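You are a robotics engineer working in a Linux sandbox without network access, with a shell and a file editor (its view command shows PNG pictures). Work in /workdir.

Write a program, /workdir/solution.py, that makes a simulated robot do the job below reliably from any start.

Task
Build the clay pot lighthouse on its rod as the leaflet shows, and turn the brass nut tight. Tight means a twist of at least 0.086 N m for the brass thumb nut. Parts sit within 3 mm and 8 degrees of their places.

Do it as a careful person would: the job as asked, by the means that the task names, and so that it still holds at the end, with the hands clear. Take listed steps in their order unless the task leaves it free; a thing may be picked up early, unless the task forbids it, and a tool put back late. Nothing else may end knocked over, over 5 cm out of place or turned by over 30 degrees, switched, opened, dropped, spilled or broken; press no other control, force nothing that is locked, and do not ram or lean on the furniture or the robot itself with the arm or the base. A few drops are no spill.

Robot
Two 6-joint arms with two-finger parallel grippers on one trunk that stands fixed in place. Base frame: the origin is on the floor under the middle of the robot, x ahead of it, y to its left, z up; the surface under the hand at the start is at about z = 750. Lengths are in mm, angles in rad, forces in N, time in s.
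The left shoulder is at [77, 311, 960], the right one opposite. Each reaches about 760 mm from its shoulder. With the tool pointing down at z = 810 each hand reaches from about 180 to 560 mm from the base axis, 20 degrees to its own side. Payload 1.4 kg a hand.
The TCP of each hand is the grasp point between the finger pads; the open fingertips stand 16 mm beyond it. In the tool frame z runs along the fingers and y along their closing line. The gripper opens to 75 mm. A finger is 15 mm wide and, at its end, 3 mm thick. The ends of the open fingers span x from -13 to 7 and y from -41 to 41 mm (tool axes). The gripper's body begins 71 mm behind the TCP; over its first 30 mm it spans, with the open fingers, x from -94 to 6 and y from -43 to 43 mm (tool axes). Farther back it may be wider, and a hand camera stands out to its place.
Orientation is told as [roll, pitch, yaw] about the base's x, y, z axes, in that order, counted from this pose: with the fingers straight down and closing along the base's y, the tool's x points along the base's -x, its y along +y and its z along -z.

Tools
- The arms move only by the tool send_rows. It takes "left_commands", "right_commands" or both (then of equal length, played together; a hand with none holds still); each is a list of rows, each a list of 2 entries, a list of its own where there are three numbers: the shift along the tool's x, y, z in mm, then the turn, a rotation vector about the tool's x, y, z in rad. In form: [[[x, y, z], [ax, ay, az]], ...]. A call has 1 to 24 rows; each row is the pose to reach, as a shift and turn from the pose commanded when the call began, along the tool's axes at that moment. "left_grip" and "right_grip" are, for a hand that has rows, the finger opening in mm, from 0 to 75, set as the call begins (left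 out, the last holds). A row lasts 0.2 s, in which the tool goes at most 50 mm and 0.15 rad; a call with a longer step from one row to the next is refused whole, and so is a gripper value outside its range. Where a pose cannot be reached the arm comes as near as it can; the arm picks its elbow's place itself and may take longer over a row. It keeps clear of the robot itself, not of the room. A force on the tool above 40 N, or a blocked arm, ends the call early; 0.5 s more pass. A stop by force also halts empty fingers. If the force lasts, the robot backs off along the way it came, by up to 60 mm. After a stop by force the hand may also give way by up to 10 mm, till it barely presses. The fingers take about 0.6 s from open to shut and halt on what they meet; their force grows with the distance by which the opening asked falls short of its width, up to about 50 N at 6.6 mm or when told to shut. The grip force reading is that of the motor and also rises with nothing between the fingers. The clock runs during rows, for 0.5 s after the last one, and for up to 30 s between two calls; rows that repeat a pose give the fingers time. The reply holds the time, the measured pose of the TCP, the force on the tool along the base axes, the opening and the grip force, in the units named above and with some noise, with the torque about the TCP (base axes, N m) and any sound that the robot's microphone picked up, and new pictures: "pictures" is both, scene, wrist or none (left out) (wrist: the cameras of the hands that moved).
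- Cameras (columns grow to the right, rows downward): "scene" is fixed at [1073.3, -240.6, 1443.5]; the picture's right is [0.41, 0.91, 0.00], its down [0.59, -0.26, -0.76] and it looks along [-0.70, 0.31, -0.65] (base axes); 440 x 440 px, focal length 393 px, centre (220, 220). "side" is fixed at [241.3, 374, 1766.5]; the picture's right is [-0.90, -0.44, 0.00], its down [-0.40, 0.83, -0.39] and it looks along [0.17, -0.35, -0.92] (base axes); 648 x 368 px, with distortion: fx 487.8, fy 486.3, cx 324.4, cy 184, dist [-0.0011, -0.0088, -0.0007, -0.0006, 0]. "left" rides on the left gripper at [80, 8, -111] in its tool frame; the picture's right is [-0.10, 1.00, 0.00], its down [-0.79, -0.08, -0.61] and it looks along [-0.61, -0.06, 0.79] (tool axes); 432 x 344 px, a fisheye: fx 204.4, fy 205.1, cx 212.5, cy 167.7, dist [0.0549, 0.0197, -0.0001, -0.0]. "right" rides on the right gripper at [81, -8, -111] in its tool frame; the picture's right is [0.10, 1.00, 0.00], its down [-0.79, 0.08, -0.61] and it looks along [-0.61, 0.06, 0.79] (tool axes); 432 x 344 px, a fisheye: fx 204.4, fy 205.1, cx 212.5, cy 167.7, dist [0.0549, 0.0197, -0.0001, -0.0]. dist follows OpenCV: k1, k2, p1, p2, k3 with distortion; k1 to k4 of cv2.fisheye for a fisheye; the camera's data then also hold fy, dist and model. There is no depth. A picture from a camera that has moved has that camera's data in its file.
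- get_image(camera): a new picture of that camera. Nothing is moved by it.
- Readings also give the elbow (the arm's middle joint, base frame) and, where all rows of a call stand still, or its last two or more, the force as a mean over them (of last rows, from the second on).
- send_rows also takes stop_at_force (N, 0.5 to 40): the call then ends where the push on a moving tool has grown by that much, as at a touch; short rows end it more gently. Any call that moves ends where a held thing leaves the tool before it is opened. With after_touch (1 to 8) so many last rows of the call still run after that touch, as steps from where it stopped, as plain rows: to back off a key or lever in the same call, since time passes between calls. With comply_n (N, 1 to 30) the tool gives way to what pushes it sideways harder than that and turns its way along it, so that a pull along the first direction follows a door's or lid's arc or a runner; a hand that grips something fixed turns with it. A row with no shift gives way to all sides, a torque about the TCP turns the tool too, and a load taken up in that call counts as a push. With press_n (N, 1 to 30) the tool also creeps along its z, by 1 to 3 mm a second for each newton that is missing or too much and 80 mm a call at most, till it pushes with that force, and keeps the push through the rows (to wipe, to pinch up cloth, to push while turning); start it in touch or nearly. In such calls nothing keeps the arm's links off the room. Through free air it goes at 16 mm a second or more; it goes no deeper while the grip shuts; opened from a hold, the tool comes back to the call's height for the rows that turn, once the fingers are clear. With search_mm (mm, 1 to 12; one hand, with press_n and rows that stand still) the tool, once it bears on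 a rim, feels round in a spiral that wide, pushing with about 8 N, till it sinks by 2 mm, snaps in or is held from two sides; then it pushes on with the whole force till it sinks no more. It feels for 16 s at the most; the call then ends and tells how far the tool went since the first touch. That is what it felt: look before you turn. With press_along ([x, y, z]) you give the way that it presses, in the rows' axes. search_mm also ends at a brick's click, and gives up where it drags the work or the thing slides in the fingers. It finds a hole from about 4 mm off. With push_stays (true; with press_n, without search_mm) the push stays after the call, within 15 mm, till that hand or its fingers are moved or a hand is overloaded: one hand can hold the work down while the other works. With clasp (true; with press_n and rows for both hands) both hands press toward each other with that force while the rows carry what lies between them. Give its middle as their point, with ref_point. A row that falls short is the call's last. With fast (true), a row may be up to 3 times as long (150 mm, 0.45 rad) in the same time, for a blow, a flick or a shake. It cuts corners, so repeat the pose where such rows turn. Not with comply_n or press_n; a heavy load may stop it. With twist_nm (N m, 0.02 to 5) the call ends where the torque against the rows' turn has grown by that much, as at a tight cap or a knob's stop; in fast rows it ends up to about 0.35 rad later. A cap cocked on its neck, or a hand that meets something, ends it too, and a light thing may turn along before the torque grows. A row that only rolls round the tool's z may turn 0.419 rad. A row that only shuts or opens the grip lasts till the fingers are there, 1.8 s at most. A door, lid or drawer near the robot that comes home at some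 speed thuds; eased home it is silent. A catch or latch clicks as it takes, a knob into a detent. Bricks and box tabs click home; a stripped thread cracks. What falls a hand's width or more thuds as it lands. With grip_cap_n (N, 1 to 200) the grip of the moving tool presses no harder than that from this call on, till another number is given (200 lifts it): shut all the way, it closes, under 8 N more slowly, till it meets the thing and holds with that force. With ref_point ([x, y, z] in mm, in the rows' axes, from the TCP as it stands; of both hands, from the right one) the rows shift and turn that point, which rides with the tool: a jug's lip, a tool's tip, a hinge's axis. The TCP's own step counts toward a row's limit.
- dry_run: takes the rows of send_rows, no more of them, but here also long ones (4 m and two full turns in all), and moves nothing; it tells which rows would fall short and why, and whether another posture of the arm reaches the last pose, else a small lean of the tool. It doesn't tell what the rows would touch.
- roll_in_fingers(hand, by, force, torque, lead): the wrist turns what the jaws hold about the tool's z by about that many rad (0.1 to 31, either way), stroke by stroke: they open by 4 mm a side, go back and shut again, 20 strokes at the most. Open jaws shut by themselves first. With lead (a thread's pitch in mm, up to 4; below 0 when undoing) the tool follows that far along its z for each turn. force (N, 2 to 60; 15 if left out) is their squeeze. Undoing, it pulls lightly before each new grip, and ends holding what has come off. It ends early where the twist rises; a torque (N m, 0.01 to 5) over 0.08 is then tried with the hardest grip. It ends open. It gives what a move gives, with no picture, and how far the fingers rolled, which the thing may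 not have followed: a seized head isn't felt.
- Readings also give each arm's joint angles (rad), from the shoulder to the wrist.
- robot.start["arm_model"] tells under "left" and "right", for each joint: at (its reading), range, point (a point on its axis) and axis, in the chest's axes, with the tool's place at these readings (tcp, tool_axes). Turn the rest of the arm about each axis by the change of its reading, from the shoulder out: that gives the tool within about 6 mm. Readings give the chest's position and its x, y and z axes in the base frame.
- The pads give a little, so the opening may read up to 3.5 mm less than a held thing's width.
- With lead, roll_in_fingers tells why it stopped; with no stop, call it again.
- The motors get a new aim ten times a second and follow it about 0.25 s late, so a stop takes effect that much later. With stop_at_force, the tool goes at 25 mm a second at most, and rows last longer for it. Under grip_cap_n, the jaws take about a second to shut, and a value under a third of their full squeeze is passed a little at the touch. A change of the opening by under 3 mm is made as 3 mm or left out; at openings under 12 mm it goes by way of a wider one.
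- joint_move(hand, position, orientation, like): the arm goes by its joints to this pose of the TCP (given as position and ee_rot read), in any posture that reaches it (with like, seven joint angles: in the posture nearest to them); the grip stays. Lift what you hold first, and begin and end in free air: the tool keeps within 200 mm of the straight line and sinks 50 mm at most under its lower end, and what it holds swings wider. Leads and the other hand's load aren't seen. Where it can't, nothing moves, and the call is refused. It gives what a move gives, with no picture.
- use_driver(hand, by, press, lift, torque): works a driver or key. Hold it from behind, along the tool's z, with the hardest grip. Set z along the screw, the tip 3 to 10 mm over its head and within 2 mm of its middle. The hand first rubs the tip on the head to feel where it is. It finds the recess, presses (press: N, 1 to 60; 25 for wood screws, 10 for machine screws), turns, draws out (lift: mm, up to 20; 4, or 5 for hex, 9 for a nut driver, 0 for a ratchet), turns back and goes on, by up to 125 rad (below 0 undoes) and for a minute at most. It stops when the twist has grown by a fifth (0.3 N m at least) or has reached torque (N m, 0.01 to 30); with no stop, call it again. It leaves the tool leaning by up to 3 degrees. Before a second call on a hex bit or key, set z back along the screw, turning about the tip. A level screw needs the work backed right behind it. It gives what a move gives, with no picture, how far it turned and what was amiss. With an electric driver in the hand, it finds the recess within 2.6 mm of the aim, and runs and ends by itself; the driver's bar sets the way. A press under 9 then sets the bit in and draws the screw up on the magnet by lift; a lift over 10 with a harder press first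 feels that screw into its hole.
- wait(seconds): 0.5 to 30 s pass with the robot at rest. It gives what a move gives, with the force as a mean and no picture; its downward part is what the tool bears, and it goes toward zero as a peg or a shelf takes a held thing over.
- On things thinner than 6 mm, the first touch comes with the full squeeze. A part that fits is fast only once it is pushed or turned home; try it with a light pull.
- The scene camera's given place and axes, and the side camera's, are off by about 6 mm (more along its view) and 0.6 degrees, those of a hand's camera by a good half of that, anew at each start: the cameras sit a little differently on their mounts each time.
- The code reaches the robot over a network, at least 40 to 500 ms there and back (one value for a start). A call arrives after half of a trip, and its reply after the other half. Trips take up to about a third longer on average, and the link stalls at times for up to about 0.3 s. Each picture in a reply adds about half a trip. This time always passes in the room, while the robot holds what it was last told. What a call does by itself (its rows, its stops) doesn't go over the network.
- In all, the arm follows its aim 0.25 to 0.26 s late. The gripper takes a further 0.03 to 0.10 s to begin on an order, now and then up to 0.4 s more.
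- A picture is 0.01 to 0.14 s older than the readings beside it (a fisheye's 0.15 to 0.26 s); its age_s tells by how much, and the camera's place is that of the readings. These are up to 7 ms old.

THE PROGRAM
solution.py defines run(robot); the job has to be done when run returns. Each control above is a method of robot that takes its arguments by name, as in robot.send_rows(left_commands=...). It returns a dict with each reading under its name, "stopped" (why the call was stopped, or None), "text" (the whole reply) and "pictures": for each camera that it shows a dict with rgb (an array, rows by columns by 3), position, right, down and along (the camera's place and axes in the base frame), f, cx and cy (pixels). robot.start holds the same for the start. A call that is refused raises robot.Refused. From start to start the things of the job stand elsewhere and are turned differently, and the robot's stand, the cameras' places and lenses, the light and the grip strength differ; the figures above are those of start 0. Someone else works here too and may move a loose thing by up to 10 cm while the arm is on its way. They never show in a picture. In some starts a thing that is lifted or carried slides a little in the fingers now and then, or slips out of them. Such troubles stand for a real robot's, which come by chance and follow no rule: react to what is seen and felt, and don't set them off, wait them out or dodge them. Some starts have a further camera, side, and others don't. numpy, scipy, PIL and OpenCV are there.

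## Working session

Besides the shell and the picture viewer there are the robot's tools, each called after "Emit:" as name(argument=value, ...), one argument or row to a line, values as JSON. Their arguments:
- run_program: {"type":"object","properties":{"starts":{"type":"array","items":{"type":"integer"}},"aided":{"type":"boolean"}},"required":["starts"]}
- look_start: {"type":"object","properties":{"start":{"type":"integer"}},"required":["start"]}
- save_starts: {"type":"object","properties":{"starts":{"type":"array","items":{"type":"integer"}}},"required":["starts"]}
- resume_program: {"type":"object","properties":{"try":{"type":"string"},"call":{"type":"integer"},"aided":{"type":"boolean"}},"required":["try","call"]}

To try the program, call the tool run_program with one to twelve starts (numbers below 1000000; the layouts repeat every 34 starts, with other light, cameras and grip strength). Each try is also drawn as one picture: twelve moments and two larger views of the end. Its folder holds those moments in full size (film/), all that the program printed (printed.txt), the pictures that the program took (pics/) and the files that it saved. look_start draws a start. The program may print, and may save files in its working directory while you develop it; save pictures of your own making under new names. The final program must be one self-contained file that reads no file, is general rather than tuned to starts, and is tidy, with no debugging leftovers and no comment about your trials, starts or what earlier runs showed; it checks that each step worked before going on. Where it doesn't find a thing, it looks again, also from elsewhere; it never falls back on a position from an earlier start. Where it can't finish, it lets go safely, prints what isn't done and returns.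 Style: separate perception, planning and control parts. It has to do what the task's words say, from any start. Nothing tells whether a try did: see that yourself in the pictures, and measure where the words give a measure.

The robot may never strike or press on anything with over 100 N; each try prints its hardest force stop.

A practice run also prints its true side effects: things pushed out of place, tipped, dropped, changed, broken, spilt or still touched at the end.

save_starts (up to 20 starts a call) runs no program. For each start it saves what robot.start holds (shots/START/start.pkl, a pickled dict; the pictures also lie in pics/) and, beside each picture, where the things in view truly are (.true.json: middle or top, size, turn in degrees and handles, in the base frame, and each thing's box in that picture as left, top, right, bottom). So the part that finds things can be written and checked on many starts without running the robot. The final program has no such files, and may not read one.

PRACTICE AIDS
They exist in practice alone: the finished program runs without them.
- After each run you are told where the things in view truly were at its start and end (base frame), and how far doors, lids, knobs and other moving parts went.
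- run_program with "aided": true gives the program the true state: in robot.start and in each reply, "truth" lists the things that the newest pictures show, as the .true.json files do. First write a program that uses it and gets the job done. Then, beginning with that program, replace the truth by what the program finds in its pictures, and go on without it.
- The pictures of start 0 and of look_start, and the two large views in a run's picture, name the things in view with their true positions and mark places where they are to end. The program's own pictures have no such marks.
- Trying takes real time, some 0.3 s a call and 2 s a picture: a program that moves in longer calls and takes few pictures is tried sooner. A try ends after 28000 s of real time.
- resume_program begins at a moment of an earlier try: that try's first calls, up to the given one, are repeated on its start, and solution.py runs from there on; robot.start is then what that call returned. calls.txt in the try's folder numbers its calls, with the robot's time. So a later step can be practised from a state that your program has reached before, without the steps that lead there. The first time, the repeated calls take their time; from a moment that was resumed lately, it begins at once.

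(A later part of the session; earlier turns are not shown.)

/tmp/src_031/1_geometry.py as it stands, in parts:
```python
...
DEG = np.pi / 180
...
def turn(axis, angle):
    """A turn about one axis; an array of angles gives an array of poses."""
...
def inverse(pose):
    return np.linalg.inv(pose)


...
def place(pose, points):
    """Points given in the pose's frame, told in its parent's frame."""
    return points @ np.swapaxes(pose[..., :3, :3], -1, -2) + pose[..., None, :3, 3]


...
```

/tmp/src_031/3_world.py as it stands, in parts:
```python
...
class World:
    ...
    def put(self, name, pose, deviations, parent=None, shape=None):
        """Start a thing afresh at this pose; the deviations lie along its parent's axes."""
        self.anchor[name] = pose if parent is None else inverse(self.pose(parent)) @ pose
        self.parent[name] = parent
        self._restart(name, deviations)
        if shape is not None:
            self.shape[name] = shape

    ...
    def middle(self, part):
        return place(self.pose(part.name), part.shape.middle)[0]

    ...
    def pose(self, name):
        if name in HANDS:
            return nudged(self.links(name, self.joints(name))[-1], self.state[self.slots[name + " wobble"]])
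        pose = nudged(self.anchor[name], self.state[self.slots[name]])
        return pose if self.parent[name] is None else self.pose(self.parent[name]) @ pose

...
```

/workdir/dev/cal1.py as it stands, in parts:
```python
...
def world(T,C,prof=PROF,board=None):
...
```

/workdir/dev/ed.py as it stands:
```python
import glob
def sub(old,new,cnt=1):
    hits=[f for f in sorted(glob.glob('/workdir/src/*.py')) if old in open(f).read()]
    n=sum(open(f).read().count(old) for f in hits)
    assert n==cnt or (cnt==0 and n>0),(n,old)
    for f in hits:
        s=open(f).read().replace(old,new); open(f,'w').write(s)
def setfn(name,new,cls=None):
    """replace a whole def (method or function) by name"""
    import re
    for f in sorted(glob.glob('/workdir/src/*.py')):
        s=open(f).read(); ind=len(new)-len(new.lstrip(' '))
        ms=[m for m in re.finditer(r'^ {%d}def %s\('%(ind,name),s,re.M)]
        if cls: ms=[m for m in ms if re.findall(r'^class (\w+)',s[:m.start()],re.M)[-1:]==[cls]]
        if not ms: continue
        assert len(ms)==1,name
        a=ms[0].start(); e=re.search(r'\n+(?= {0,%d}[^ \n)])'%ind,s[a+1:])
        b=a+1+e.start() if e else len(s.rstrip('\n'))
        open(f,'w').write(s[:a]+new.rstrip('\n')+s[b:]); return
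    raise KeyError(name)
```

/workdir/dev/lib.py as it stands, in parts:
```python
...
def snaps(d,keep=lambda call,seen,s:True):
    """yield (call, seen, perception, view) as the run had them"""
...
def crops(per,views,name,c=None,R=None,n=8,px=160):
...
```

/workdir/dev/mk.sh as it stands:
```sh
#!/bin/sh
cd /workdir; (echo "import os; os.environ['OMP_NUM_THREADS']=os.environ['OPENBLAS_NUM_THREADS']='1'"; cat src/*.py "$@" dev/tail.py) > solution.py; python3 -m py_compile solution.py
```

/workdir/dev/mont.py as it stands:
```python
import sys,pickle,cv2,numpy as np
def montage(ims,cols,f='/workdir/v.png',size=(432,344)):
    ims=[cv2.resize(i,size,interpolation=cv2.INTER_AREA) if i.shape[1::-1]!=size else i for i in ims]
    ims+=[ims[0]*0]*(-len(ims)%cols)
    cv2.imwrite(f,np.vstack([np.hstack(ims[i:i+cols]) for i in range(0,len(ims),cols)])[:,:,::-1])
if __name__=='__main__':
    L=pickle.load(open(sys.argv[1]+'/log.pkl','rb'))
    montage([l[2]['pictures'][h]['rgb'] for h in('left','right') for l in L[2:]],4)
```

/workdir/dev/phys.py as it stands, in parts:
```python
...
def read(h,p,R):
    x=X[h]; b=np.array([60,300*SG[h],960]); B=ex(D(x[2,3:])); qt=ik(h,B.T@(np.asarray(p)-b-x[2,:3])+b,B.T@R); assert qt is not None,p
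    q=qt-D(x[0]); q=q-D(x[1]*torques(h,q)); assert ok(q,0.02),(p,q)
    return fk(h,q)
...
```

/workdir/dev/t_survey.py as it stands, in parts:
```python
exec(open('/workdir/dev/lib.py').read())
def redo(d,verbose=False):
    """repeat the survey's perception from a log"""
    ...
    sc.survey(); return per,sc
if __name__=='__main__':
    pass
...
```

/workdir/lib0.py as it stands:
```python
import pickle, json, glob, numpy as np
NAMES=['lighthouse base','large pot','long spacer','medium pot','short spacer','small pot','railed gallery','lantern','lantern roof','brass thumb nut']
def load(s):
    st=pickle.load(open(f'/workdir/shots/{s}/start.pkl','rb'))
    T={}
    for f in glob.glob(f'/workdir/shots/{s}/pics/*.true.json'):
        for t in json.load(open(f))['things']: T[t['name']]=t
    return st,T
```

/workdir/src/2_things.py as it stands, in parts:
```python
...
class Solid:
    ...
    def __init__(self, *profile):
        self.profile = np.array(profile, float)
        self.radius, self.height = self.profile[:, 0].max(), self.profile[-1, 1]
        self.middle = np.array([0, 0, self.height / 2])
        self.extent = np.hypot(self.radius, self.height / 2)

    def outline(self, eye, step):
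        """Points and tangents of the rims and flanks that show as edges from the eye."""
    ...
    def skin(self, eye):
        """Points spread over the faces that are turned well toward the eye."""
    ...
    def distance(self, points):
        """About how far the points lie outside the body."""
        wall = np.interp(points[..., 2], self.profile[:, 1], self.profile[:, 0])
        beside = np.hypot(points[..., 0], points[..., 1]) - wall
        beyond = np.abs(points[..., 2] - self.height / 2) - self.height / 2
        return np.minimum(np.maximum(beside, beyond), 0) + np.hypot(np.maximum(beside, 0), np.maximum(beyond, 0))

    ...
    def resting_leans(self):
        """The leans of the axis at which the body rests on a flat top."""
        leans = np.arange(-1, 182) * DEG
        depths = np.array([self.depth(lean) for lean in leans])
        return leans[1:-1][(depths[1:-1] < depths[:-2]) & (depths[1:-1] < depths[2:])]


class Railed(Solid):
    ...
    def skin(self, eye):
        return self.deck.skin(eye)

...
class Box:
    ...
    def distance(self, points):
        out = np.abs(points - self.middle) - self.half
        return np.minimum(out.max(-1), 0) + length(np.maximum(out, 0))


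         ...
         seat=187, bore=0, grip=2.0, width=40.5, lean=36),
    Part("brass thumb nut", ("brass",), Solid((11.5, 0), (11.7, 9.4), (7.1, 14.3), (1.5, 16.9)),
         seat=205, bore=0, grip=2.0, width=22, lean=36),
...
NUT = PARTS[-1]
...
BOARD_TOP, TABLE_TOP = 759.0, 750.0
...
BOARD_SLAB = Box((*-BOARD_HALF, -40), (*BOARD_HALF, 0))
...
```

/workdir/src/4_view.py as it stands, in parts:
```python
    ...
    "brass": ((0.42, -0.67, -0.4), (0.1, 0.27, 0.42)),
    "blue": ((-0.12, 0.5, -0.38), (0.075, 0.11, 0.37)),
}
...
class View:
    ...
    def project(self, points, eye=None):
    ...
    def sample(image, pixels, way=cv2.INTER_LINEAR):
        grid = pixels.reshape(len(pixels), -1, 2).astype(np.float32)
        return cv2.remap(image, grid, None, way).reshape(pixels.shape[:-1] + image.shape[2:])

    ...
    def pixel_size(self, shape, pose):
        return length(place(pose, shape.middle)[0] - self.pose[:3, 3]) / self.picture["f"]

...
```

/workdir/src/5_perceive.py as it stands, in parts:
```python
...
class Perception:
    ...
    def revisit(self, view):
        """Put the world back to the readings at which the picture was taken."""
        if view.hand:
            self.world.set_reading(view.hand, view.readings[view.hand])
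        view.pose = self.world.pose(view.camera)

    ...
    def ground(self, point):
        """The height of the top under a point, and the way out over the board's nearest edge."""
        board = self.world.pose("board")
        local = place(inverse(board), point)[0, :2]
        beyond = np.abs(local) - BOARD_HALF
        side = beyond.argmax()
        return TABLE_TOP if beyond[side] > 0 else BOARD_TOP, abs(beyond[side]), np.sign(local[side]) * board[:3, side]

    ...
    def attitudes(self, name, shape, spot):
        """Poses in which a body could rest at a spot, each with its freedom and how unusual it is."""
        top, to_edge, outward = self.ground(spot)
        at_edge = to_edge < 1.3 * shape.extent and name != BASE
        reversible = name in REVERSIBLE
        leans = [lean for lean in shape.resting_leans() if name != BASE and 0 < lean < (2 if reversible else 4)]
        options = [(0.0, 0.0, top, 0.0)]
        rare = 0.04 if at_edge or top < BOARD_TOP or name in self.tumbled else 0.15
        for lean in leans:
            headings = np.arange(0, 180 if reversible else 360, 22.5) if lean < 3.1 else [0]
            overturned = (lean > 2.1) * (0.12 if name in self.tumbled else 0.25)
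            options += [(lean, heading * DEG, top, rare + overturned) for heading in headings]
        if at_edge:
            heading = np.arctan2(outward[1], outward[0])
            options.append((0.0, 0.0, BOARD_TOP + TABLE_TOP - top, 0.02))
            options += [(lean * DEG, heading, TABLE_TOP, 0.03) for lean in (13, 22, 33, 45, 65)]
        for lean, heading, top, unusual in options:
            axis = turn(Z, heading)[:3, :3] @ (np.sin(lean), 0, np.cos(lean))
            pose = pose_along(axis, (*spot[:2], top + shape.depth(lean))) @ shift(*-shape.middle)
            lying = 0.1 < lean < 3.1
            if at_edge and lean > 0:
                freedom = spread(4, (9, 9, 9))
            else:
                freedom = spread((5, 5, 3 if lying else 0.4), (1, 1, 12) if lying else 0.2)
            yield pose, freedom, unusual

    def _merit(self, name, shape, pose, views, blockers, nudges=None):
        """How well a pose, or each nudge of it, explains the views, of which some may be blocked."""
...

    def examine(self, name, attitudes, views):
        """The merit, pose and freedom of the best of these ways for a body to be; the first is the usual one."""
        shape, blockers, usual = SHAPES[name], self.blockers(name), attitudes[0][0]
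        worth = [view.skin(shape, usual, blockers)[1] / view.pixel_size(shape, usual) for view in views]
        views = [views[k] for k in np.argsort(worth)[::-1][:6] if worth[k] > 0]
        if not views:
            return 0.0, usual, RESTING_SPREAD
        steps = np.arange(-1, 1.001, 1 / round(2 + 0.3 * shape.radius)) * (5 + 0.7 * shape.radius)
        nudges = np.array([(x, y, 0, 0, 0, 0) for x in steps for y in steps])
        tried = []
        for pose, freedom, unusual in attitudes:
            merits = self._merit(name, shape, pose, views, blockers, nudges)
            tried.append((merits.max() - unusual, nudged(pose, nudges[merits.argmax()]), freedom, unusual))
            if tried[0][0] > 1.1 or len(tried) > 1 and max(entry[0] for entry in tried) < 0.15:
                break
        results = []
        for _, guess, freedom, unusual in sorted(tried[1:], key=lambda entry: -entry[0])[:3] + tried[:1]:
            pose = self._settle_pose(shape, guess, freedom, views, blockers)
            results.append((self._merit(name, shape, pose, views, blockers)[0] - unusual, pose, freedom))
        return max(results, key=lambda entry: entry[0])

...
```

View /workdir/v.png

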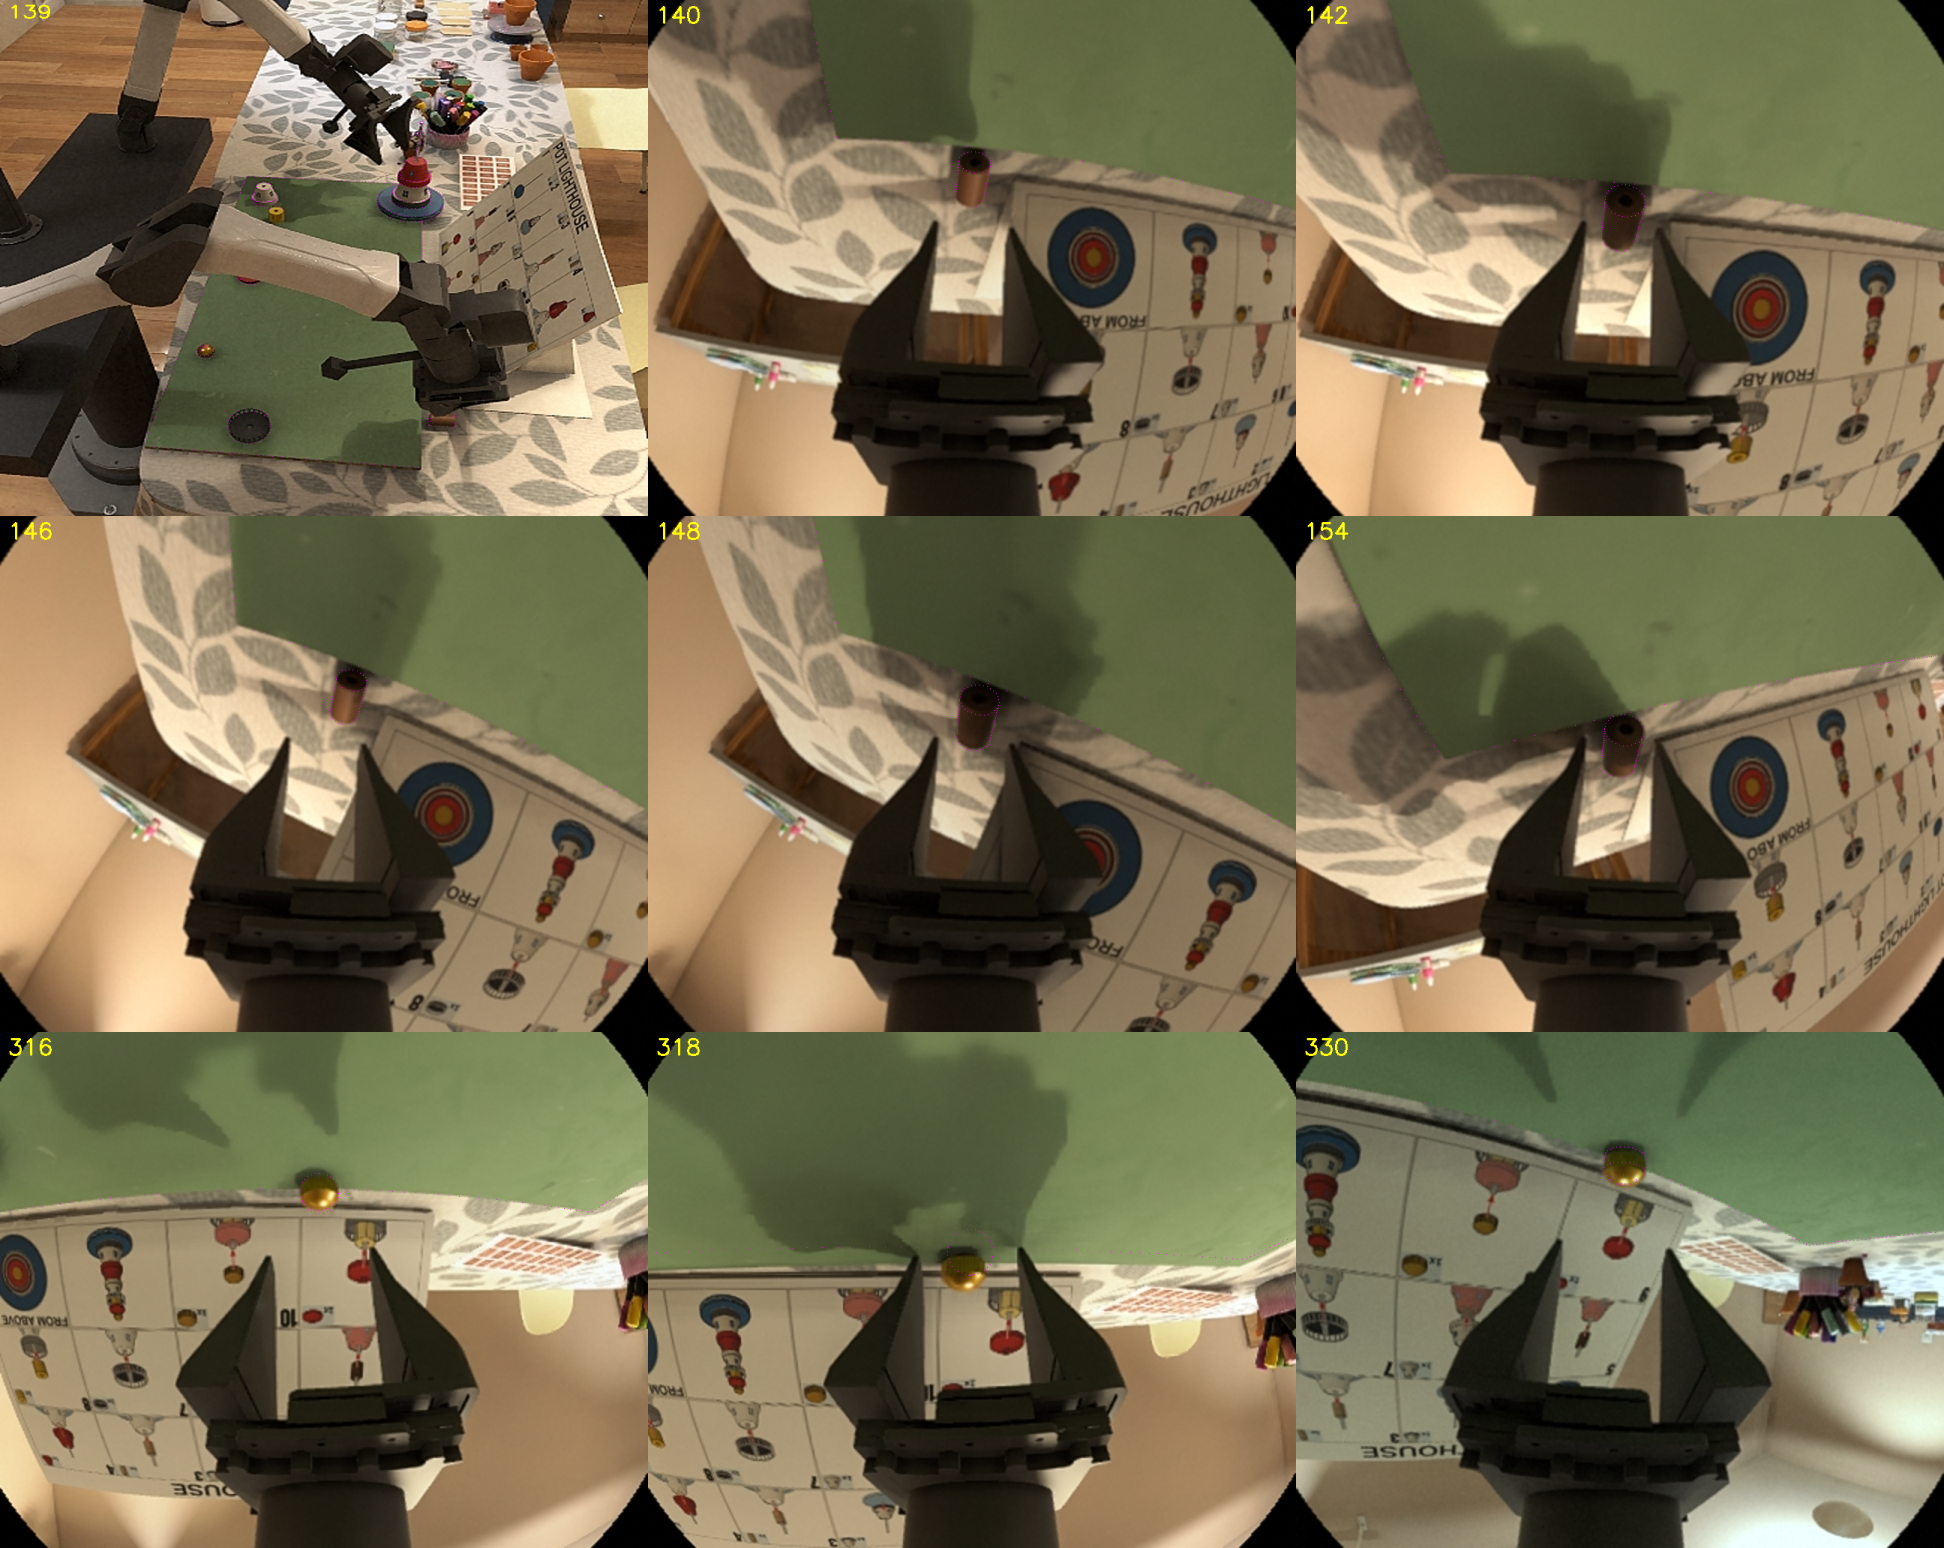

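```bash
cd /workdir && cat > /tmp/e5.py <<'EOF'
import sys; sys.path.insert(0,'/workdir/dev')
from ed import *
sub('rare = 0.04 if at_edge or top < BOARD_TOP','rare = 0.04 if top < BOARD_TOP')
EOF
python3 /tmp/e5.py; python3 dev/t_survey.py runs/033_start86 runs/033_start87 runs/033_start70 runs/032_start13 runs/031_start14 runs/031_start17; sh dev/mk.sh
```

```text
runs/033_start86 board [ 2.3 -0.2] ['brass thumb nut e[ 3.  0. -2.] tilt 69/0']
runs/033_start87 board [-3.6 -0.3] ['short spacer e[ 1. -1.  0.] tilt 92/90']
runs/033_start70 board [3.4 0.5] ['large pot e[-1.  1. -3.] tilt 16/12', 'short spacer e[ 3. -1.  1.] tilt 87/90']
runs/032_start13 board [-3.3  1.2] ['base e[ 96. -21.  -0.] tilt 0/0', 'large pot e[-1.  1. -1.] tilt 17/14', 'long spacer e[1. 0. 1.] tilt 64/62', 'short spacer e[ 0. -0.  0.] tilt 90/90']
runs/031_start14 board [ 0.2 -0.2] ['lantern e[ 0.  0. -0.] tilt 89/90']
runs/031_start17 board [6.9 4.6] ['brass thumb nut e[ 2. -2. -0.] tilt 52/43']
```

```bash
cd /workdir && cat > /tmp/n.py <<'EOF'
exec(open('/workdir/dev/t_survey.py').read().split("if __name__")[0])
per,sc=redo('runs/033_start86'); w=per.world; n=NUT.name; T=load(18)[1]; print(T[n]['centre'], per.ground(np.array(T[n]['centre'])), w.middle(NUT), per.ground(w.middle(NUT)))
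rows=[crops(per,sc.overview,n,px=220,n=7)]
spot=w.middle(NUT); A=list(per.attitudes(n,NUT.shape,spot))
for v in sc.overview: per.revisit(v)
for a in [A[0],A[-6]]:
    m,p,f=per.examine(n,[a],sc.overview); print(m,p[:3,3]); w.put(n,p,f); rows.append(crops(per,sc.overview,n,px=220,n=7))
print(per.examine(n,A,sc.overview), NUT.shape.resting_leans()/DEG)
cv2.imwrite('/workdir/v.png',np.vstack(rows)[:,:,::-1])
EOF
python3 /tmp/n.py
```

```text
[631.0, 59.0, 768.0] (759.0, np.float64(10.507628575017463), array([1.  , 0.03, 0.  ])) [636.97  58.35 766.36] (759.0, np.float64(4.563708308968046), array([1.  , 0.03, 0.  ]))
0.785715047438131 [635.12  58.41 759.11]
0.6033734960726626 [635.04  58.16 750.08]
(np.float64(0.8070474879965478), array([[  0.36,  -0.03,   0.93, 629.75],
       [ -0.02,   1.  ,   0.04,  58.08],
       [ -0.93,  -0.03,   0.36, 761.76],
       [  0.  ,   0.  ,   0.  ,   1.  ]]), array([4.  , 4.  , 4.  , 0.16, 0.16, 0.16])) [  0.  89. 155. 180.]
```

View /workdir/v.png

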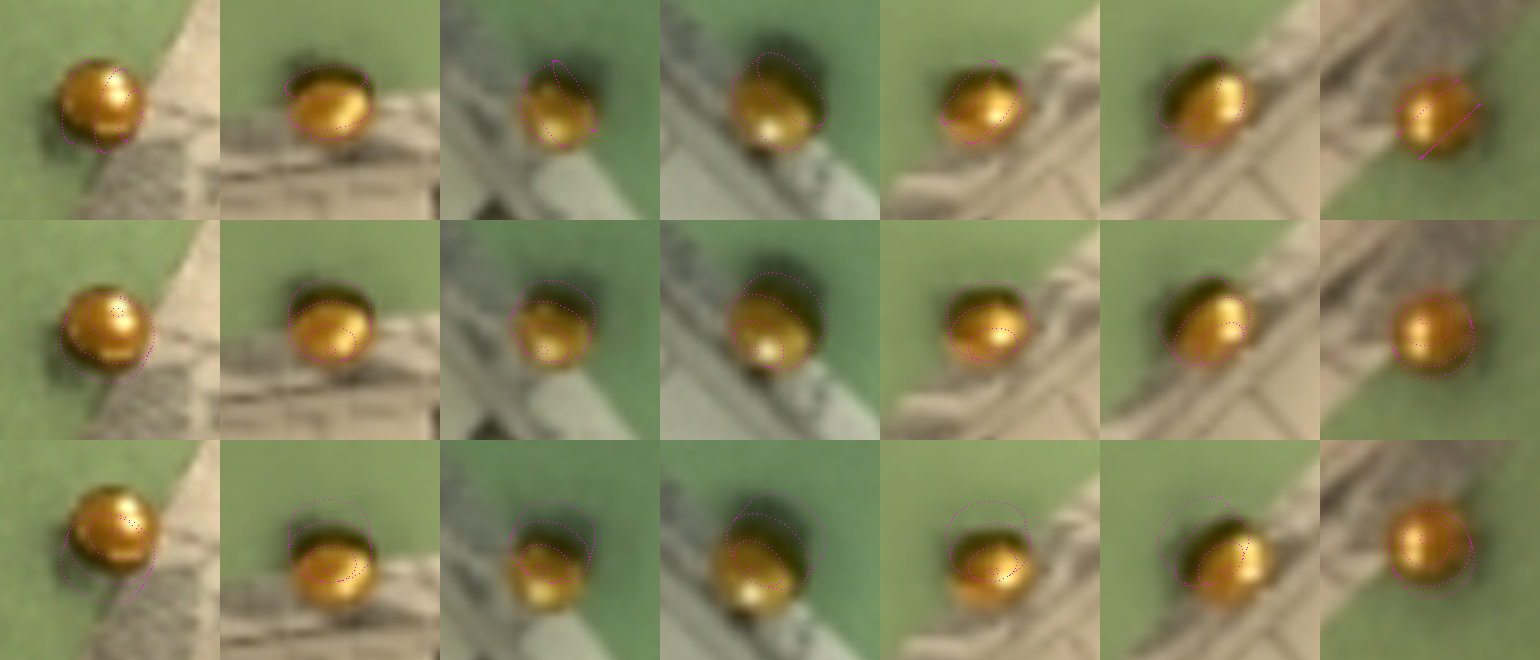

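```bash
cd /workdir && cat > /tmp/n2.py <<'EOF'
exec(open('/workdir/dev/lib.py').read())
A=[];Dm=[]
for d in ['runs/033_start89','runs/033_start87','runs/033_start74','runs/032_start3','runs/032_start1','runs/032_start13']:
    a=[];dm=[]
    for call,seen,per,v in snaps(d,lambda c,s,x:NUT.name in s and x['parent'][NUT.name] is None):
        w=per.world; p=w.pose(NUT.name)
        if v.pixel_size(NUT.shape,p)>1.6: continue
        pts,_=v.skin(NUT.shape,p)
        if len(pts)<3: continue
        t=v.sample(v.tones,v.project(pts)); z=pts[:,2]-p[2,3]
        a+=list(t[z<9]); dm+=list(t[z>=9])
    print(d,len(a),np.mean(a,0),np.std(a,0),len(dm),np.mean(dm,0),np.std(dm,0)); A+=a
print(np.mean(A,0),np.std(A,0))
EOF
python3 /tmp/n2.py
```

```text
runs/033_start89 83 [ 0.25 -0.89 -0.69] [0.07 0.28 0.12] 109 [ 0.38 -0.49 -0.08] [0.09 0.25 0.32]
runs/033_start87 46 [ 0.28 -0.95 -0.76] [0.06 0.24 0.09] 52 [ 0.42 -0.58 -0.29] [0.08 0.25 0.35]
runs/033_start74 61 [ 0.25 -0.99 -0.73] [0.06 0.26 0.21] 87 [ 0.44 -0.76 -0.15] [0.09 0.3  0.4 ]
runs/032_start3 65 [ 0.25 -0.89 -0.81] [0.06 0.26 0.11] 102 [ 0.43 -0.62 -0.25] [0.07 0.22 0.26]
runs/032_start1 56 [ 0.27 -0.95 -0.77] [0.07 0.29 0.19] 90 [ 0.46 -0.77 -0.3 ] [0.08 0.25 0.36]
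runs/032_start13 30 [ 0.22 -0.77 -0.77] [0.06 0.29 0.11] 42 [ 0.41 -0.56 -0.2 ] [0.1  0.25 0.41]
[ 0.25 -0.92 -0.75] [0.06 0.28 0.16]
```

```bash
cd /workdir && cat > /tmp/e6.py <<'EOF'
import sys; sys.path.insert(0,'/workdir/dev')
from ed import *
sub('''    "blue": ((''','''    "olive": ((0.24, -0.9, -0.8), (0.075, 0.3, 0.3)),      # brass that mirrors the board
    "blue": ((''')
sub('("brass",)','("brass", "olive")')
sub('''        self.extent = np.hypot(self.radius, self.height / 2)
''','''        self.extent = np.hypot(self.radius, self.height / 2)
        self.rims = place(turn(Z, np.arange(16) * np.pi / 8), np.insert(self.profile, 1, 0, 1)).reshape(-1, 3)
''')
sub('''            results.append((self._merit(name, shape, pose, views, blockers)[0] - unusual, pose, freedom))
''','''            unusual += 0.04 * max(self._sunk(shape, pose) - 2.5, 0)
            results.append((self._merit(name, shape, pose, views, blockers)[0] - unusual, pose, freedom))
''')
sub('''    def examine(self''','''    def _sunk(self, shape, pose):
        """How deep a body at this pose would reach into the board or the table."""
        rims = place(pose, shape.rims)
        in_board = -BOARD_SLAB.distance(place(inverse(self.world.pose("board")), rims))
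        return np.maximum(in_board, TABLE_TOP - rims[:, 2]).max()

    def examine(self''')
EOF
python3 /tmp/e6.py; (python3 dev/t_survey.py runs/033_* > /tmp/s1.txt 2>&1 &  python3 dev/t_survey.py runs/032_* runs/031_* runs/021_* > /tmp/s2.txt 2>&1; wait); cat /tmp/s1.txt /tmp/s2.txt | cut -c1-250
```

```text
runs/033_start70 board [3.4 0.5] ['large pot e[-1.  1. -3.] tilt 16/12', 'short spacer e[ 3. -1.  1.] tilt 87/90']
runs/033_start74 board [-2.1 -2.2] ['large pot e[-0.  1. -1.] tilt 15/14', 'lantern roof e[-1.  0.  0.] tilt 23/24', 'brass thumb nut e[ 2. -3.  1.] tilt 0/0']
runs/033_start76 board [-2.8  0. ] []
runs/033_start80 board [-1.7 -2. ] ['railed gallery e[ 0. -1.  0.] tilt 19/19']
runs/033_start83 board  
runs/033_start86 board [ 2.2 -0.1] []
runs/033_start87 board [-3.6 -0.3] ['short spacer e[ 1. -1.  0.] tilt 92/90']
runs/033_start89 board [5.2 0.5] []
runs/032_start1 board [ 1.8 -7.4] []
runs/032_start13 board [-3.3  1.2] ['base e[ 96. -21.  -0.] tilt 0/0', 'large pot e[-1.  1. -1.] tilt 17/14', 'long spacer e[1. 0. 1.] tilt 64/62', 'short spacer e[ 0. -0.  0.] tilt 90/90']
runs/032_start24 board [0.6 0.6] ['small pot e[2. 0. 2.] tilt 12/20', 'railed gallery e[-0.  0.  3.] tilt 23/0']
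runs/032_start3 board [4.8 2.2] []
runs/031_start1 board [ 1.3 -7.1] []
runs/031_start14 board [ 0.2 -0.4] ['lantern e[ 0.  0. -0.] tilt 89/90']
runs/031_start17 board [6.9 4.6] ['brass thumb nut e[ 2. -2.  0.] tilt 51/43']
runs/031_start24 board [0.4 0.5] ['small pot e[ 0. -0.  1.] tilt 20/20']
Traceback (most recent call last):
  File "/workdir/dev/t_survey.py", line 30, in <module>
    per,sc=redo(d); T=load(int(d.split('start')[1])%34)[1]; w=per.world
           ~~~~^^^
  File "/workdir/dev/t_survey.py", line 26, in redo
    sc.survey(); return per,sc
    ~~~~~~~~~^^
  File "/tmp/sol_7475.py", line 1771, in survey
    views = [eyes.view(camera, self.picture(camera)) for camera in self.fixed_cameras]
                               ~~~~~~~~~~~~^^^^^^^^
  File "/workdir/dev/t_survey.py", line 14, in picture
    c,p,rd=next(first)
           ~~~~^^^^^^^
StopIteration
```

```bash
cd /workdir && sh dev/mk.sh && grep -c "def run" solution.py
```

```text
2
```

Emit:
run_program(
  starts=[110,114,117,106,107,111,113,116],
)

```text
start 110: the program ran to its end; ended at 729 s after 500 calls; force stops 0; side effects: none; picture: runs/035_start110/film.png
truly, at the start (base frame, mm): lighthouse base middle [464.0, -103.0, 866.0], turned 95.0 degrees; large pot middle [275.0, 124.0, 789.0], turned 104.0 degrees; long spacer middle [406.0, 318.0, 779.0], turned -140.0 degrees; medium pot middle [216.0, -138.0, 784.0], turned -16.0 degrees; short spacer middle [242.0, -72.0, 775.0], turned 10.0 degrees; small pot middle [405.0, 213.0, 779.0], turned -22.0 degrees; railed gallery middle [328.0, -153.0, 767.0], turned -40.0 degrees; lantern middle [213.0, 412.0, 772.0], turned 138.0 degrees; lantern roof middle [444.0, 43.0, 768.0], turned 39.0 degrees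; brass thumb nut middle [262.0, 235.0, 768.0], turned -21.0 degrees; green project board middle [355.0, 155.0, 754.0], turned -88.0 degrees; pot lighthouse leaflet middle [652.0, 80.0, 883.0], turned -90.0 degrees
truly, at the end (base frame, mm): lighthouse base middle [463.0, -108.0, 866.0], turned -46.0 degrees; large pot middle [464.0, -108.0, 805.0], turned -52.0 degrees; medium pot middle [464.0, -108.0, 855.0], turned -97.0 degrees; small pot middle [464.0, -108.0, 895.0], turned -170.0 degrees; railed gallery middle [464.0, -108.0, 922.0], turned -167.0 degrees; lantern middle [464.0, -108.0, 932.0], turned -160.0 degrees; lantern roof middle [464.0, -108.0, 954.0], turned -107.0 degrees; brass thumb nut middle [463.0, -108.0, 972.0], turned -24.0 degrees; statice sprig middle [491.0, 599.0, 793.0], turned 180.0 degrees; seed head middle [507.0, 596.0, 794.0], turned 180.0 degrees; straw flower middle [521.0, 604.0, 799.0], turned 180.0 degrees; green project board middle [355.0, 155.0, 754.0], turned -88.0 degrees; bunny tail middle [504.0, 623.0, 799.0], turned 180.0 degrees; mint marker cap middle [557.0, 648.0, 842.0], turned -126.0 degrees; dried flower pot middle [513.0, 612.0, 770.0], turned 180.0 degrees; grey marker cap middle [543.0, 664.0, 845.0], turned -116.0 degrees
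The lighthouse is built and its nut is tight.

start 114: the program ran to its end; ended at 1078 s after 836 calls; force stops 0; side effects: none; picture: runs/035_start114/film.png
truly, at the start (base frame, mm): lighthouse base middle [338.0, -7.0, 866.0], turned 69.0 degrees; large pot middle [343.0, 392.0, 789.0], turned -177.0 degrees; long spacer middle [274.0, 364.0, 779.0], turned -77.0 degrees; medium pot middle [234.0, -192.0, 784.0], turned -84.0 degrees; short spacer middle [202.0, -16.0, 775.0], turned 29.0 degrees; small pot middle [209.0, 308.0, 779.0], turned -148.0 degrees; railed gallery middle [437.0, -309.0, 765.0], turned 108.0 degrees; lantern middle [449.0, 0.0, 772.0], turned -16.0 degrees; lantern roof middle [519.0, -66.0, 768.0], turned 84.0 degrees; brass thumb nut middle [279.0, 167.0, 768.0], turned 41.0 degrees; green project board middle [369.0, 48.0, 754.0], turned -89.0 degrees; pot lighthouse leaflet middle [665.0, 0.0, 883.0], turned -90.0 degrees; statice sprig middle [491.0, 499.0, 793.0], turned 180.0 degrees
truly, at the end (base frame, mm): lighthouse base middle [361.0, 13.0, 866.0], turned -34.0 degrees; large pot middle [360.0, 14.0, 805.0], turned -92.0 degrees; medium pot middle [360.0, 14.0, 855.0], turned -122.0 degrees; small pot middle [360.0, 14.0, 895.0], turned 158.0 degrees; railed gallery middle [360.0, 14.0, 922.0], turned 108.0 degrees; lantern middle [360.0, 14.0, 932.0], turned -112.0 degrees; lantern roof middle [361.0, 14.0, 954.0], turned 10.0 degrees; brass thumb nut middle [361.0, 13.0, 972.0], turned 111.0 degrees; statice sprig middle [491.0, 499.0, 793.0], turned 180.0 degrees; seed head middle [506.0, 496.0, 794.0], turned 180.0 degrees; straw flower middle [520.0, 504.0, 799.0], turned 180.0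 degrees; small cotton boll middle [487.0, 509.0, 788.0], turned 180.0 degrees; bunny tail middle [504.0, 523.0, 799.0], turned 180.0 degrees; mint marker cap middle [557.0, 548.0, 842.0], turned -126.0 degrees; grey marker cap middle [543.0, 564.0, 845.0], turned -116.0 degrees; berry sprig middle [528.0, 515.0, 795.0], turned 180.0 degrees
The lighthouse is built and its nut is tight.

start 117: the program ran to its end; ended at 898 s after 545 calls; force stops 0; side effects: none; picture: runs/035_start117/film.png
truly, at the start (base frame, mm): lighthouse base middle [490.0, 28.0, 866.0], turned 143.0 degrees; large pot middle [569.0, 345.0, 789.0], turned 143.0 degrees; long spacer middle [361.0, -17.0, 779.0], turned -138.0 degrees; medium pot middle [460.0, -129.0, 784.0], turned 146.0 degrees; short spacer middle [460.0, -246.0, 775.0], turned 148.0 degrees; small pot middle [572.0, 200.0, 779.0], turned -54.0 degrees; railed gallery middle [304.0, -153.0, 767.0], turned -14.0 degrees; lantern middle [475.0, 359.0, 772.0], turned -117.0 degrees; lantern roof middle [241.0, 57.0, 767.0], turned -74.0 degrees; brass thumb nut middle [443.0, 233.0, 768.0], turned 163.0 degrees; statice sprig middle [541.0, 549.0, 793.0], turned 180.0 degrees; small cotton boll middle [537.0, 559.0, 788.0], turned 180.0 degrees; seed head middle [556.0, 546.0, 794.0], turned 180.0 degrees; bunny tail middle [554.0, 573.0, 799.0], turned 180.0 degrees; straw flower middle [570.0, 554.0, 799.0], turned 180.0 degrees; cotton boll middle [548.0, 587.0, 791.0], turned 180.0 degrees
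truly, at the end (base frame, mm): lighthouse base middle [510.0, 35.0, 866.0], turned -31.0 degrees; large pot middle [510.0, 34.0, 805.0], turned -129.0 degrees; long spacer middle [510.0, 34.0, 855.0], turned 96.0 degrees; medium pot middle [510.0, 35.0, 855.0], turned -40.0 degrees; short spacer middle [510.0, 35.0, 895.0], turned 21.0 degrees; small pot middle [510.0, 34.0, 895.0], turned 35.0 degrees; railed gallery middle [510.0, 34.0, 922.0], turned 153.0 degrees; lantern middle [510.0, 34.0, 932.0], turned -23.0 degrees; lantern roof middle [510.0, 34.0, 954.0], turned -51.0 degrees; brass thumb nut middle [510.0, 35.0, 972.0], turned 140.0 degrees; statice sprig middle [541.0, 549.0, 793.0], turned 180.0 degrees; seed head middle [556.0, 546.0, 794.0], turned 180.0 degrees; small cotton boll middle [537.0, 559.0, 788.0], turned 180.0 degrees; straw flower middle [570.0, 554.0, 799.0], turned 180.0 degrees; bunny tail middle [554.0, 573.0, 799.0], turned 180.0 degrees; berry sprig middle [578.0, 565.0, 795.0], turned 180.0 degrees
The lighthouse is built and its nut is tight.

start 106: the program ran to its end; ended at 746 s after 476 calls; force stops 0; side effects: none; picture: runs/035_start106/film.png
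truly, at the start (base frame, mm): lighthouse base middle [436.0, -163.0, 866.0], turned 58.0 degrees; large pot middle [652.0, 359.0, 789.0], turned 96.0 degrees; long spacer middle [333.0, -26.0, 770.0], turned -166.0 degrees; medium pot middle [580.0, 42.0, 784.0], turned -22.0 degrees; short spacer middle [476.0, 163.0, 775.0], turned 8.0 degrees; small pot middle [381.0, 215.0, 779.0], turned -30.0 degrees; railed gallery middle [429.0, 77.0, 767.0], turned -76.0 degrees; lantern middle [618.0, 169.0, 772.0], turned -17.0 degrees; lantern roof middle [668.0, -11.0, 768.0], turned -153.0 degrees; brass thumb nut middle [413.0, -41.0, 768.0], turned -76.0 degrees; green project board middle [517.0, 58.0, 754.0], turned -90.0 degrees
truly, at the end (base frame, mm): lighthouse base middle [437.0, -153.0, 866.0], turned -79.0 degrees; large pot middle [438.0, -153.0, 805.0], turned -138.0 degrees; long spacer middle [437.0, -154.0, 855.0], turned 29.0 degrees; medium pot middle [437.0, -153.0, 855.0], turned -169.0 degrees; short spacer middle [437.0, -154.0, 895.0], turned -154.0 degrees; small pot middle [437.0, -154.0, 894.0], turned 114.0 degrees; railed gallery middle [437.0, -153.0, 922.0], turned 117.0 degrees; lantern middle [437.0, -153.0, 932.0], turned 109.0 degrees; lantern roof middle [437.0, -153.0, 954.0], turned 130.0 degrees; brass thumb nut middle [437.0, -153.0, 972.0], turned -53.0 degrees; statice sprig middle [641.0, 499.0, 793.0], turned 180.0 degrees; small cotton boll middle [637.0, 509.0, 788.0], turned 180.0 degrees; seed head middle [656.0, 496.0, 794.0], turned 180.0 degrees; bunny tail middle [654.0, 523.0, 799.0], turned 180.0 degrees; cotton boll middle [648.0, 537.0, 791.0], turned 180.0 degrees; grey marker cap middle [693.0, 564.0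, 845.0], turned -116.0 degrees
The lighthouse is built and its nut is tight.

start 107: the program ran to its end; ended at 667 s after 477 calls; force stops 0; side effects: none; picture: runs/035_start107/film.png
truly, at the start (base frame, mm): lighthouse base middle [540.0, -93.0, 866.0], turned 90.0 degrees; large pot middle [383.0, 325.0, 789.0], turned -149.0 degrees; long spacer middle [228.0, -82.0, 770.0], turned 31.0 degrees; medium pot middle [481.0, -250.0, 784.0], turned -118.0 degrees; short spacer middle [562.0, -236.0, 775.0], turned 171.0 degrees; small pot middle [400.0, 112.0, 779.0], turned -153.0 degrees; railed gallery middle [402.0, -66.0, 767.0], turned -165.0 degrees; lantern middle [384.0, 189.0, 772.0], turned 40.0 degrees; lantern roof middle [565.0, 160.0, 768.0], turned 91.0 degrees; brass thumb nut middle [257.0, 10.0, 768.0], turned 21.0 degrees; statice sprig middle [541.0, 499.0, 793.0], turned 180.0 degrees; small cotton boll middle [537.0, 509.0, 788.0], turned 180.0 degrees; seed head middle [556.0, 496.0, 794.0], turned 180.0 degrees; bunny tail middle [554.0, 523.0, 799.0], turned 180.0 degrees; straw flower middle [570.0, 504.0, 799.0], turned 180.0 degrees; cotton boll middle [548.0, 537.0, 791.0], turned 180.0 degrees
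truly, at the end (base frame, mm): lighthouse base middle [543.0, -84.0, 866.0], turned 1.0 degrees; large pot middle [542.0, -84.0, 805.0], turned 109.0 degrees; long spacer middle [543.0, -84.0, 855.0], turned -1.0 degrees; medium pot middle [543.0, -84.0, 855.0], turned 167.0 degrees; short spacer middle [542.0, -84.0, 895.0], turned 126.0 degrees; small pot middle [542.0, -84.0, 895.0], turned 119.0 degrees; railed gallery middle [542.0, -84.0, 922.0], turned 112.0 degrees; lantern middle [542.0, -84.0, 932.0], turned -57.0 degrees; lantern roof middle [542.0, -84.0, 954.0], turned -31.0 degrees; brass thumb nut middle [543.0, -84.0, 972.0], turned 85.0 degrees; statice sprig middle [541.0, 499.0, 793.0], turned 180.0 degrees; seed head middle [556.0, 496.0, 794.0], turned 180.0 degrees; straw flower middle [570.0, 504.0, 799.0], turned 180.0 degrees; bunny tail middle [554.0, 523.0, 799.0], turned 180.0 degrees; berry sprig middle [578.0, 515.0, 795.0], turned 180.0 degrees; grey marker cap middle [593.0, 564.0, 845.0], turned -116.0 degrees
The lighthouse is built and its nut is tight.

start 111: the program ran to its end; ended at 709 s after 487 calls; force stops 0; side effects: none; picture: runs/035_start111/film.png
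truly, at the start (base frame, mm): lighthouse base middle [499.0, 66.0, 866.0], turned -105.0 degrees; large pot middle [566.0, 370.0, 789.0], turned 17.0 degrees; long spacer middle [318.0, -89.0, 779.0], turned -114.0 degrees; medium pot middle [555.0, -161.0, 784.0], turned 136.0 degrees; short spacer middle [381.0, 27.0, 775.0], turned 5.0 degrees; small pot middle [359.0, 267.0, 779.0], turned 88.0 degrees; railed gallery middle [559.0, -268.0, 767.0], turned 150.0 degrees; lantern middle [445.0, 417.0, 763.0], turned 1.0 degrees; lantern roof middle [616.0, 155.0, 768.0], turned -107.0 degrees; brass thumb nut middle [334.0, 67.0, 768.0], turned 115.0 degrees; green project board middle [465.0, 40.0, 754.0], turned -90.0 degrees; statice sprig middle [591.0, 499.0, 793.0], turned 180.0 degrees; small cotton boll middle [587.0, 509.0, 788.0], turned 180.0 degrees; bunny tail middle [604.0, 523.0, 799.0], turned 180.0 degrees; seed head middle [606.0, 496.0, 794.0], turned 180.0 degrees; cotton boll middle [598.0, 537.0, 791.0], turned 180.0 degrees
truly, at the end (base frame, mm): lighthouse base middle [509.0, 60.0, 866.0], turned -39.0 degrees; large pot middle [508.0, 59.0, 805.0], turned -8.0 degrees; long spacer middle [508.0, 60.0, 855.0], turned -86.0 degrees; medium pot middle [508.0, 59.0, 855.0], turned -115.0 degrees; short spacer middle [509.0, 60.0, 895.0], turned 91.0 degrees; small pot middle [508.0, 60.0, 895.0], turned 158.0 degrees; railed gallery middle [508.0, 60.0, 923.0], turned -87.0 degrees; lantern middle [508.0, 60.0, 933.0], turned 172.0 degrees; lantern roof middle [508.0, 60.0, 954.0], turned -105.0 degrees; brass thumb nut middle [509.0, 60.0, 972.0], turned 54.0 degrees; statice sprig middle [591.0, 499.0, 793.0], turned 180.0 degrees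; small cotton boll middle [587.0, 509.0, 788.0], turned 180.0 degrees; seed head middle [606.0, 496.0, 794.0], turned 180.0 degrees; bunny tail middle [604.0, 523.0, 799.0], turned 180.0 degrees; straw flower middle [620.0, 504.0, 799.0], turned 180.0 degrees; cotton boll middle [598.0, 537.0, 791.0], turned 180.0 degrees
The lighthouse is built and its nut is tight.

start 113: the program ran to its end; ended at 713 s after 464 calls; force stops 0; side effects: none; picture: runs/035_start113/film.png
truly, at the start (base frame, mm): lighthouse base middle [457.0, 27.0, 866.0], turned 91.0 degrees; large pot middle [270.0, 262.0, 789.0], turned 89.0 degrees; long spacer middle [285.0, 20.0, 779.0], turned -172.0 degrees; medium pot middle [293.0, -58.0, 784.0], turned -43.0 degrees; short spacer middle [235.0, 176.0, 775.0], turned 85.0 degrees; small pot middle [384.0, 181.0, 779.0], turned 152.0 degrees; railed gallery middle [218.0, -222.0, 767.0], turned -16.0 degrees; lantern middle [351.0, 424.0, 763.0], turned 2.0 degrees; lantern roof middle [292.0, 76.0, 768.0], turned 115.0 degrees; brass thumb nut middle [215.0, -135.0, 768.0], turned 1.0 degrees; green project board middle [363.0, 53.0, 754.0], turned -89.0 degrees; pot lighthouse leaflet middle [662.0, 12.0, 883.0], turned -89.0 degrees
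truly, at the end (base frame, mm): lighthouse base middle [456.0, 35.0, 866.0], turned -86.0 degrees; large pot middle [456.0, 35.0, 805.0], turned -104.0 degrees; long spacer middle [457.0, 36.0, 855.0], turned -22.0 degrees; medium pot middle [457.0, 35.0, 855.0], turned 154.0 degrees; short spacer middle [456.0, 36.0, 895.0], turned -129.0 degrees; small pot middle [456.0, 35.0, 895.0], turned -110.0 degrees; railed gallery middle [456.0, 35.0, 923.0], turned -143.0 degrees; lantern middle [457.0, 35.0, 933.0], turned -43.0 degrees; lantern roof middle [457.0, 35.0, 955.0], turned -67.0 degrees; brass thumb nut middle [456.0, 35.0, 972.0], turned -175.0 degrees; statice sprig middle [491.0, 499.0, 793.0], turned 180.0 degrees; seed head middle [506.0, 496.0, 794.0], turned 180.0 degrees; straw flower middle [520.0, 504.0, 799.0], turned 180.0 degrees; small cotton boll middle [487.0, 509.0, 788.0], turned 180.0 degrees; bunny tail middle [504.0, 523.0, 799.0], turned 180.0 degrees; grey marker cap middle [543.0, 564.0, 845.0], turned -116.0 degrees
The lighthouse is built and its nut is tight.

start 116: the program ran to its end; ended at 821 s after 517 calls; force stops 0; side effects: none; picture: runs/035_start116/film.png
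truly, at the start (base frame, mm): lighthouse base middle [497.0, 117.0, 866.0], turned 116.0 degrees; large pot middle [425.0, 272.0, 789.0], turned 12.0 degrees; long spacer middle [338.0, 91.0, 779.0], turned -112.0 degrees; medium pot middle [265.0, 3.0, 784.0], turned -31.0 degrees; short spacer middle [583.0, -102.0, 775.0], turned -19.0 degrees; small pot middle [391.0, 383.0, 779.0], turned -142.0 degrees; railed gallery middle [414.0, -82.0, 767.0], turned -130.0 degrees; lantern middle [609.0, 317.0, 763.0], turned 88.0 degrees; lantern roof middle [354.0, -291.0, 768.0], turned 2.0 degrees; brass thumb nut middle [421.0, -252.0, 768.0], turned -174.0 degrees; statice sprig middle [541.0, 499.0, 793.0], turned 180.0 degrees; small cotton boll middle [537.0, 509.0, 788.0], turned 180.0 degrees; seed head middle [556.0, 496.0, 794.0], turned 180.0 degrees; bunny tail middle [554.0, 523.0, 799.0], turned 180.0 degrees; cotton boll middle [548.0, 537.0, 791.0], turned 180.0 degrees; straw flower middle [570.0, 504.0, 799.0], turned 180.0 degrees
truly, at the end (base frame, mm): lighthouse base middle [502.0, 129.0, 866.0], turned -21.0 degrees; large pot middle [503.0, 129.0, 805.0], turned -119.0 degrees; long spacer middle [502.0, 129.0, 855.0], turned 95.0 degrees; medium pot middle [503.0, 129.0, 855.0], turned -169.0 degrees; short spacer middle [503.0, 129.0, 895.0], turned 151.0 degrees; small pot middle [503.0, 129.0, 895.0], turned -20.0 degrees; railed gallery middle [503.0, 129.0, 922.0], turned 67.0 degrees; lantern middle [503.0, 129.0, 932.0], turned 57.0 degrees; lantern roof middle [502.0, 130.0, 954.0], turned -159.0 degrees; brass thumb nut middle [502.0, 129.0, 972.0], turned -116.0 degrees; statice sprig middle [541.0, 499.0, 793.0], turned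 180.0 degrees; seed head middle [556.0, 496.0, 794.0], turned 180.0 degrees; small cotton boll middle [537.0, 509.0, 788.0], turned 180.0 degrees; straw flower middle [570.0, 504.0, 799.0], turned 180.0 degrees; bunny tail middle [554.0, 523.0, 799.0], turned 180.0 degrees; cotton boll middle [548.0, 537.0, 791.0], turned 180.0 degrees
The lighthouse is built and its nut is tight.
```

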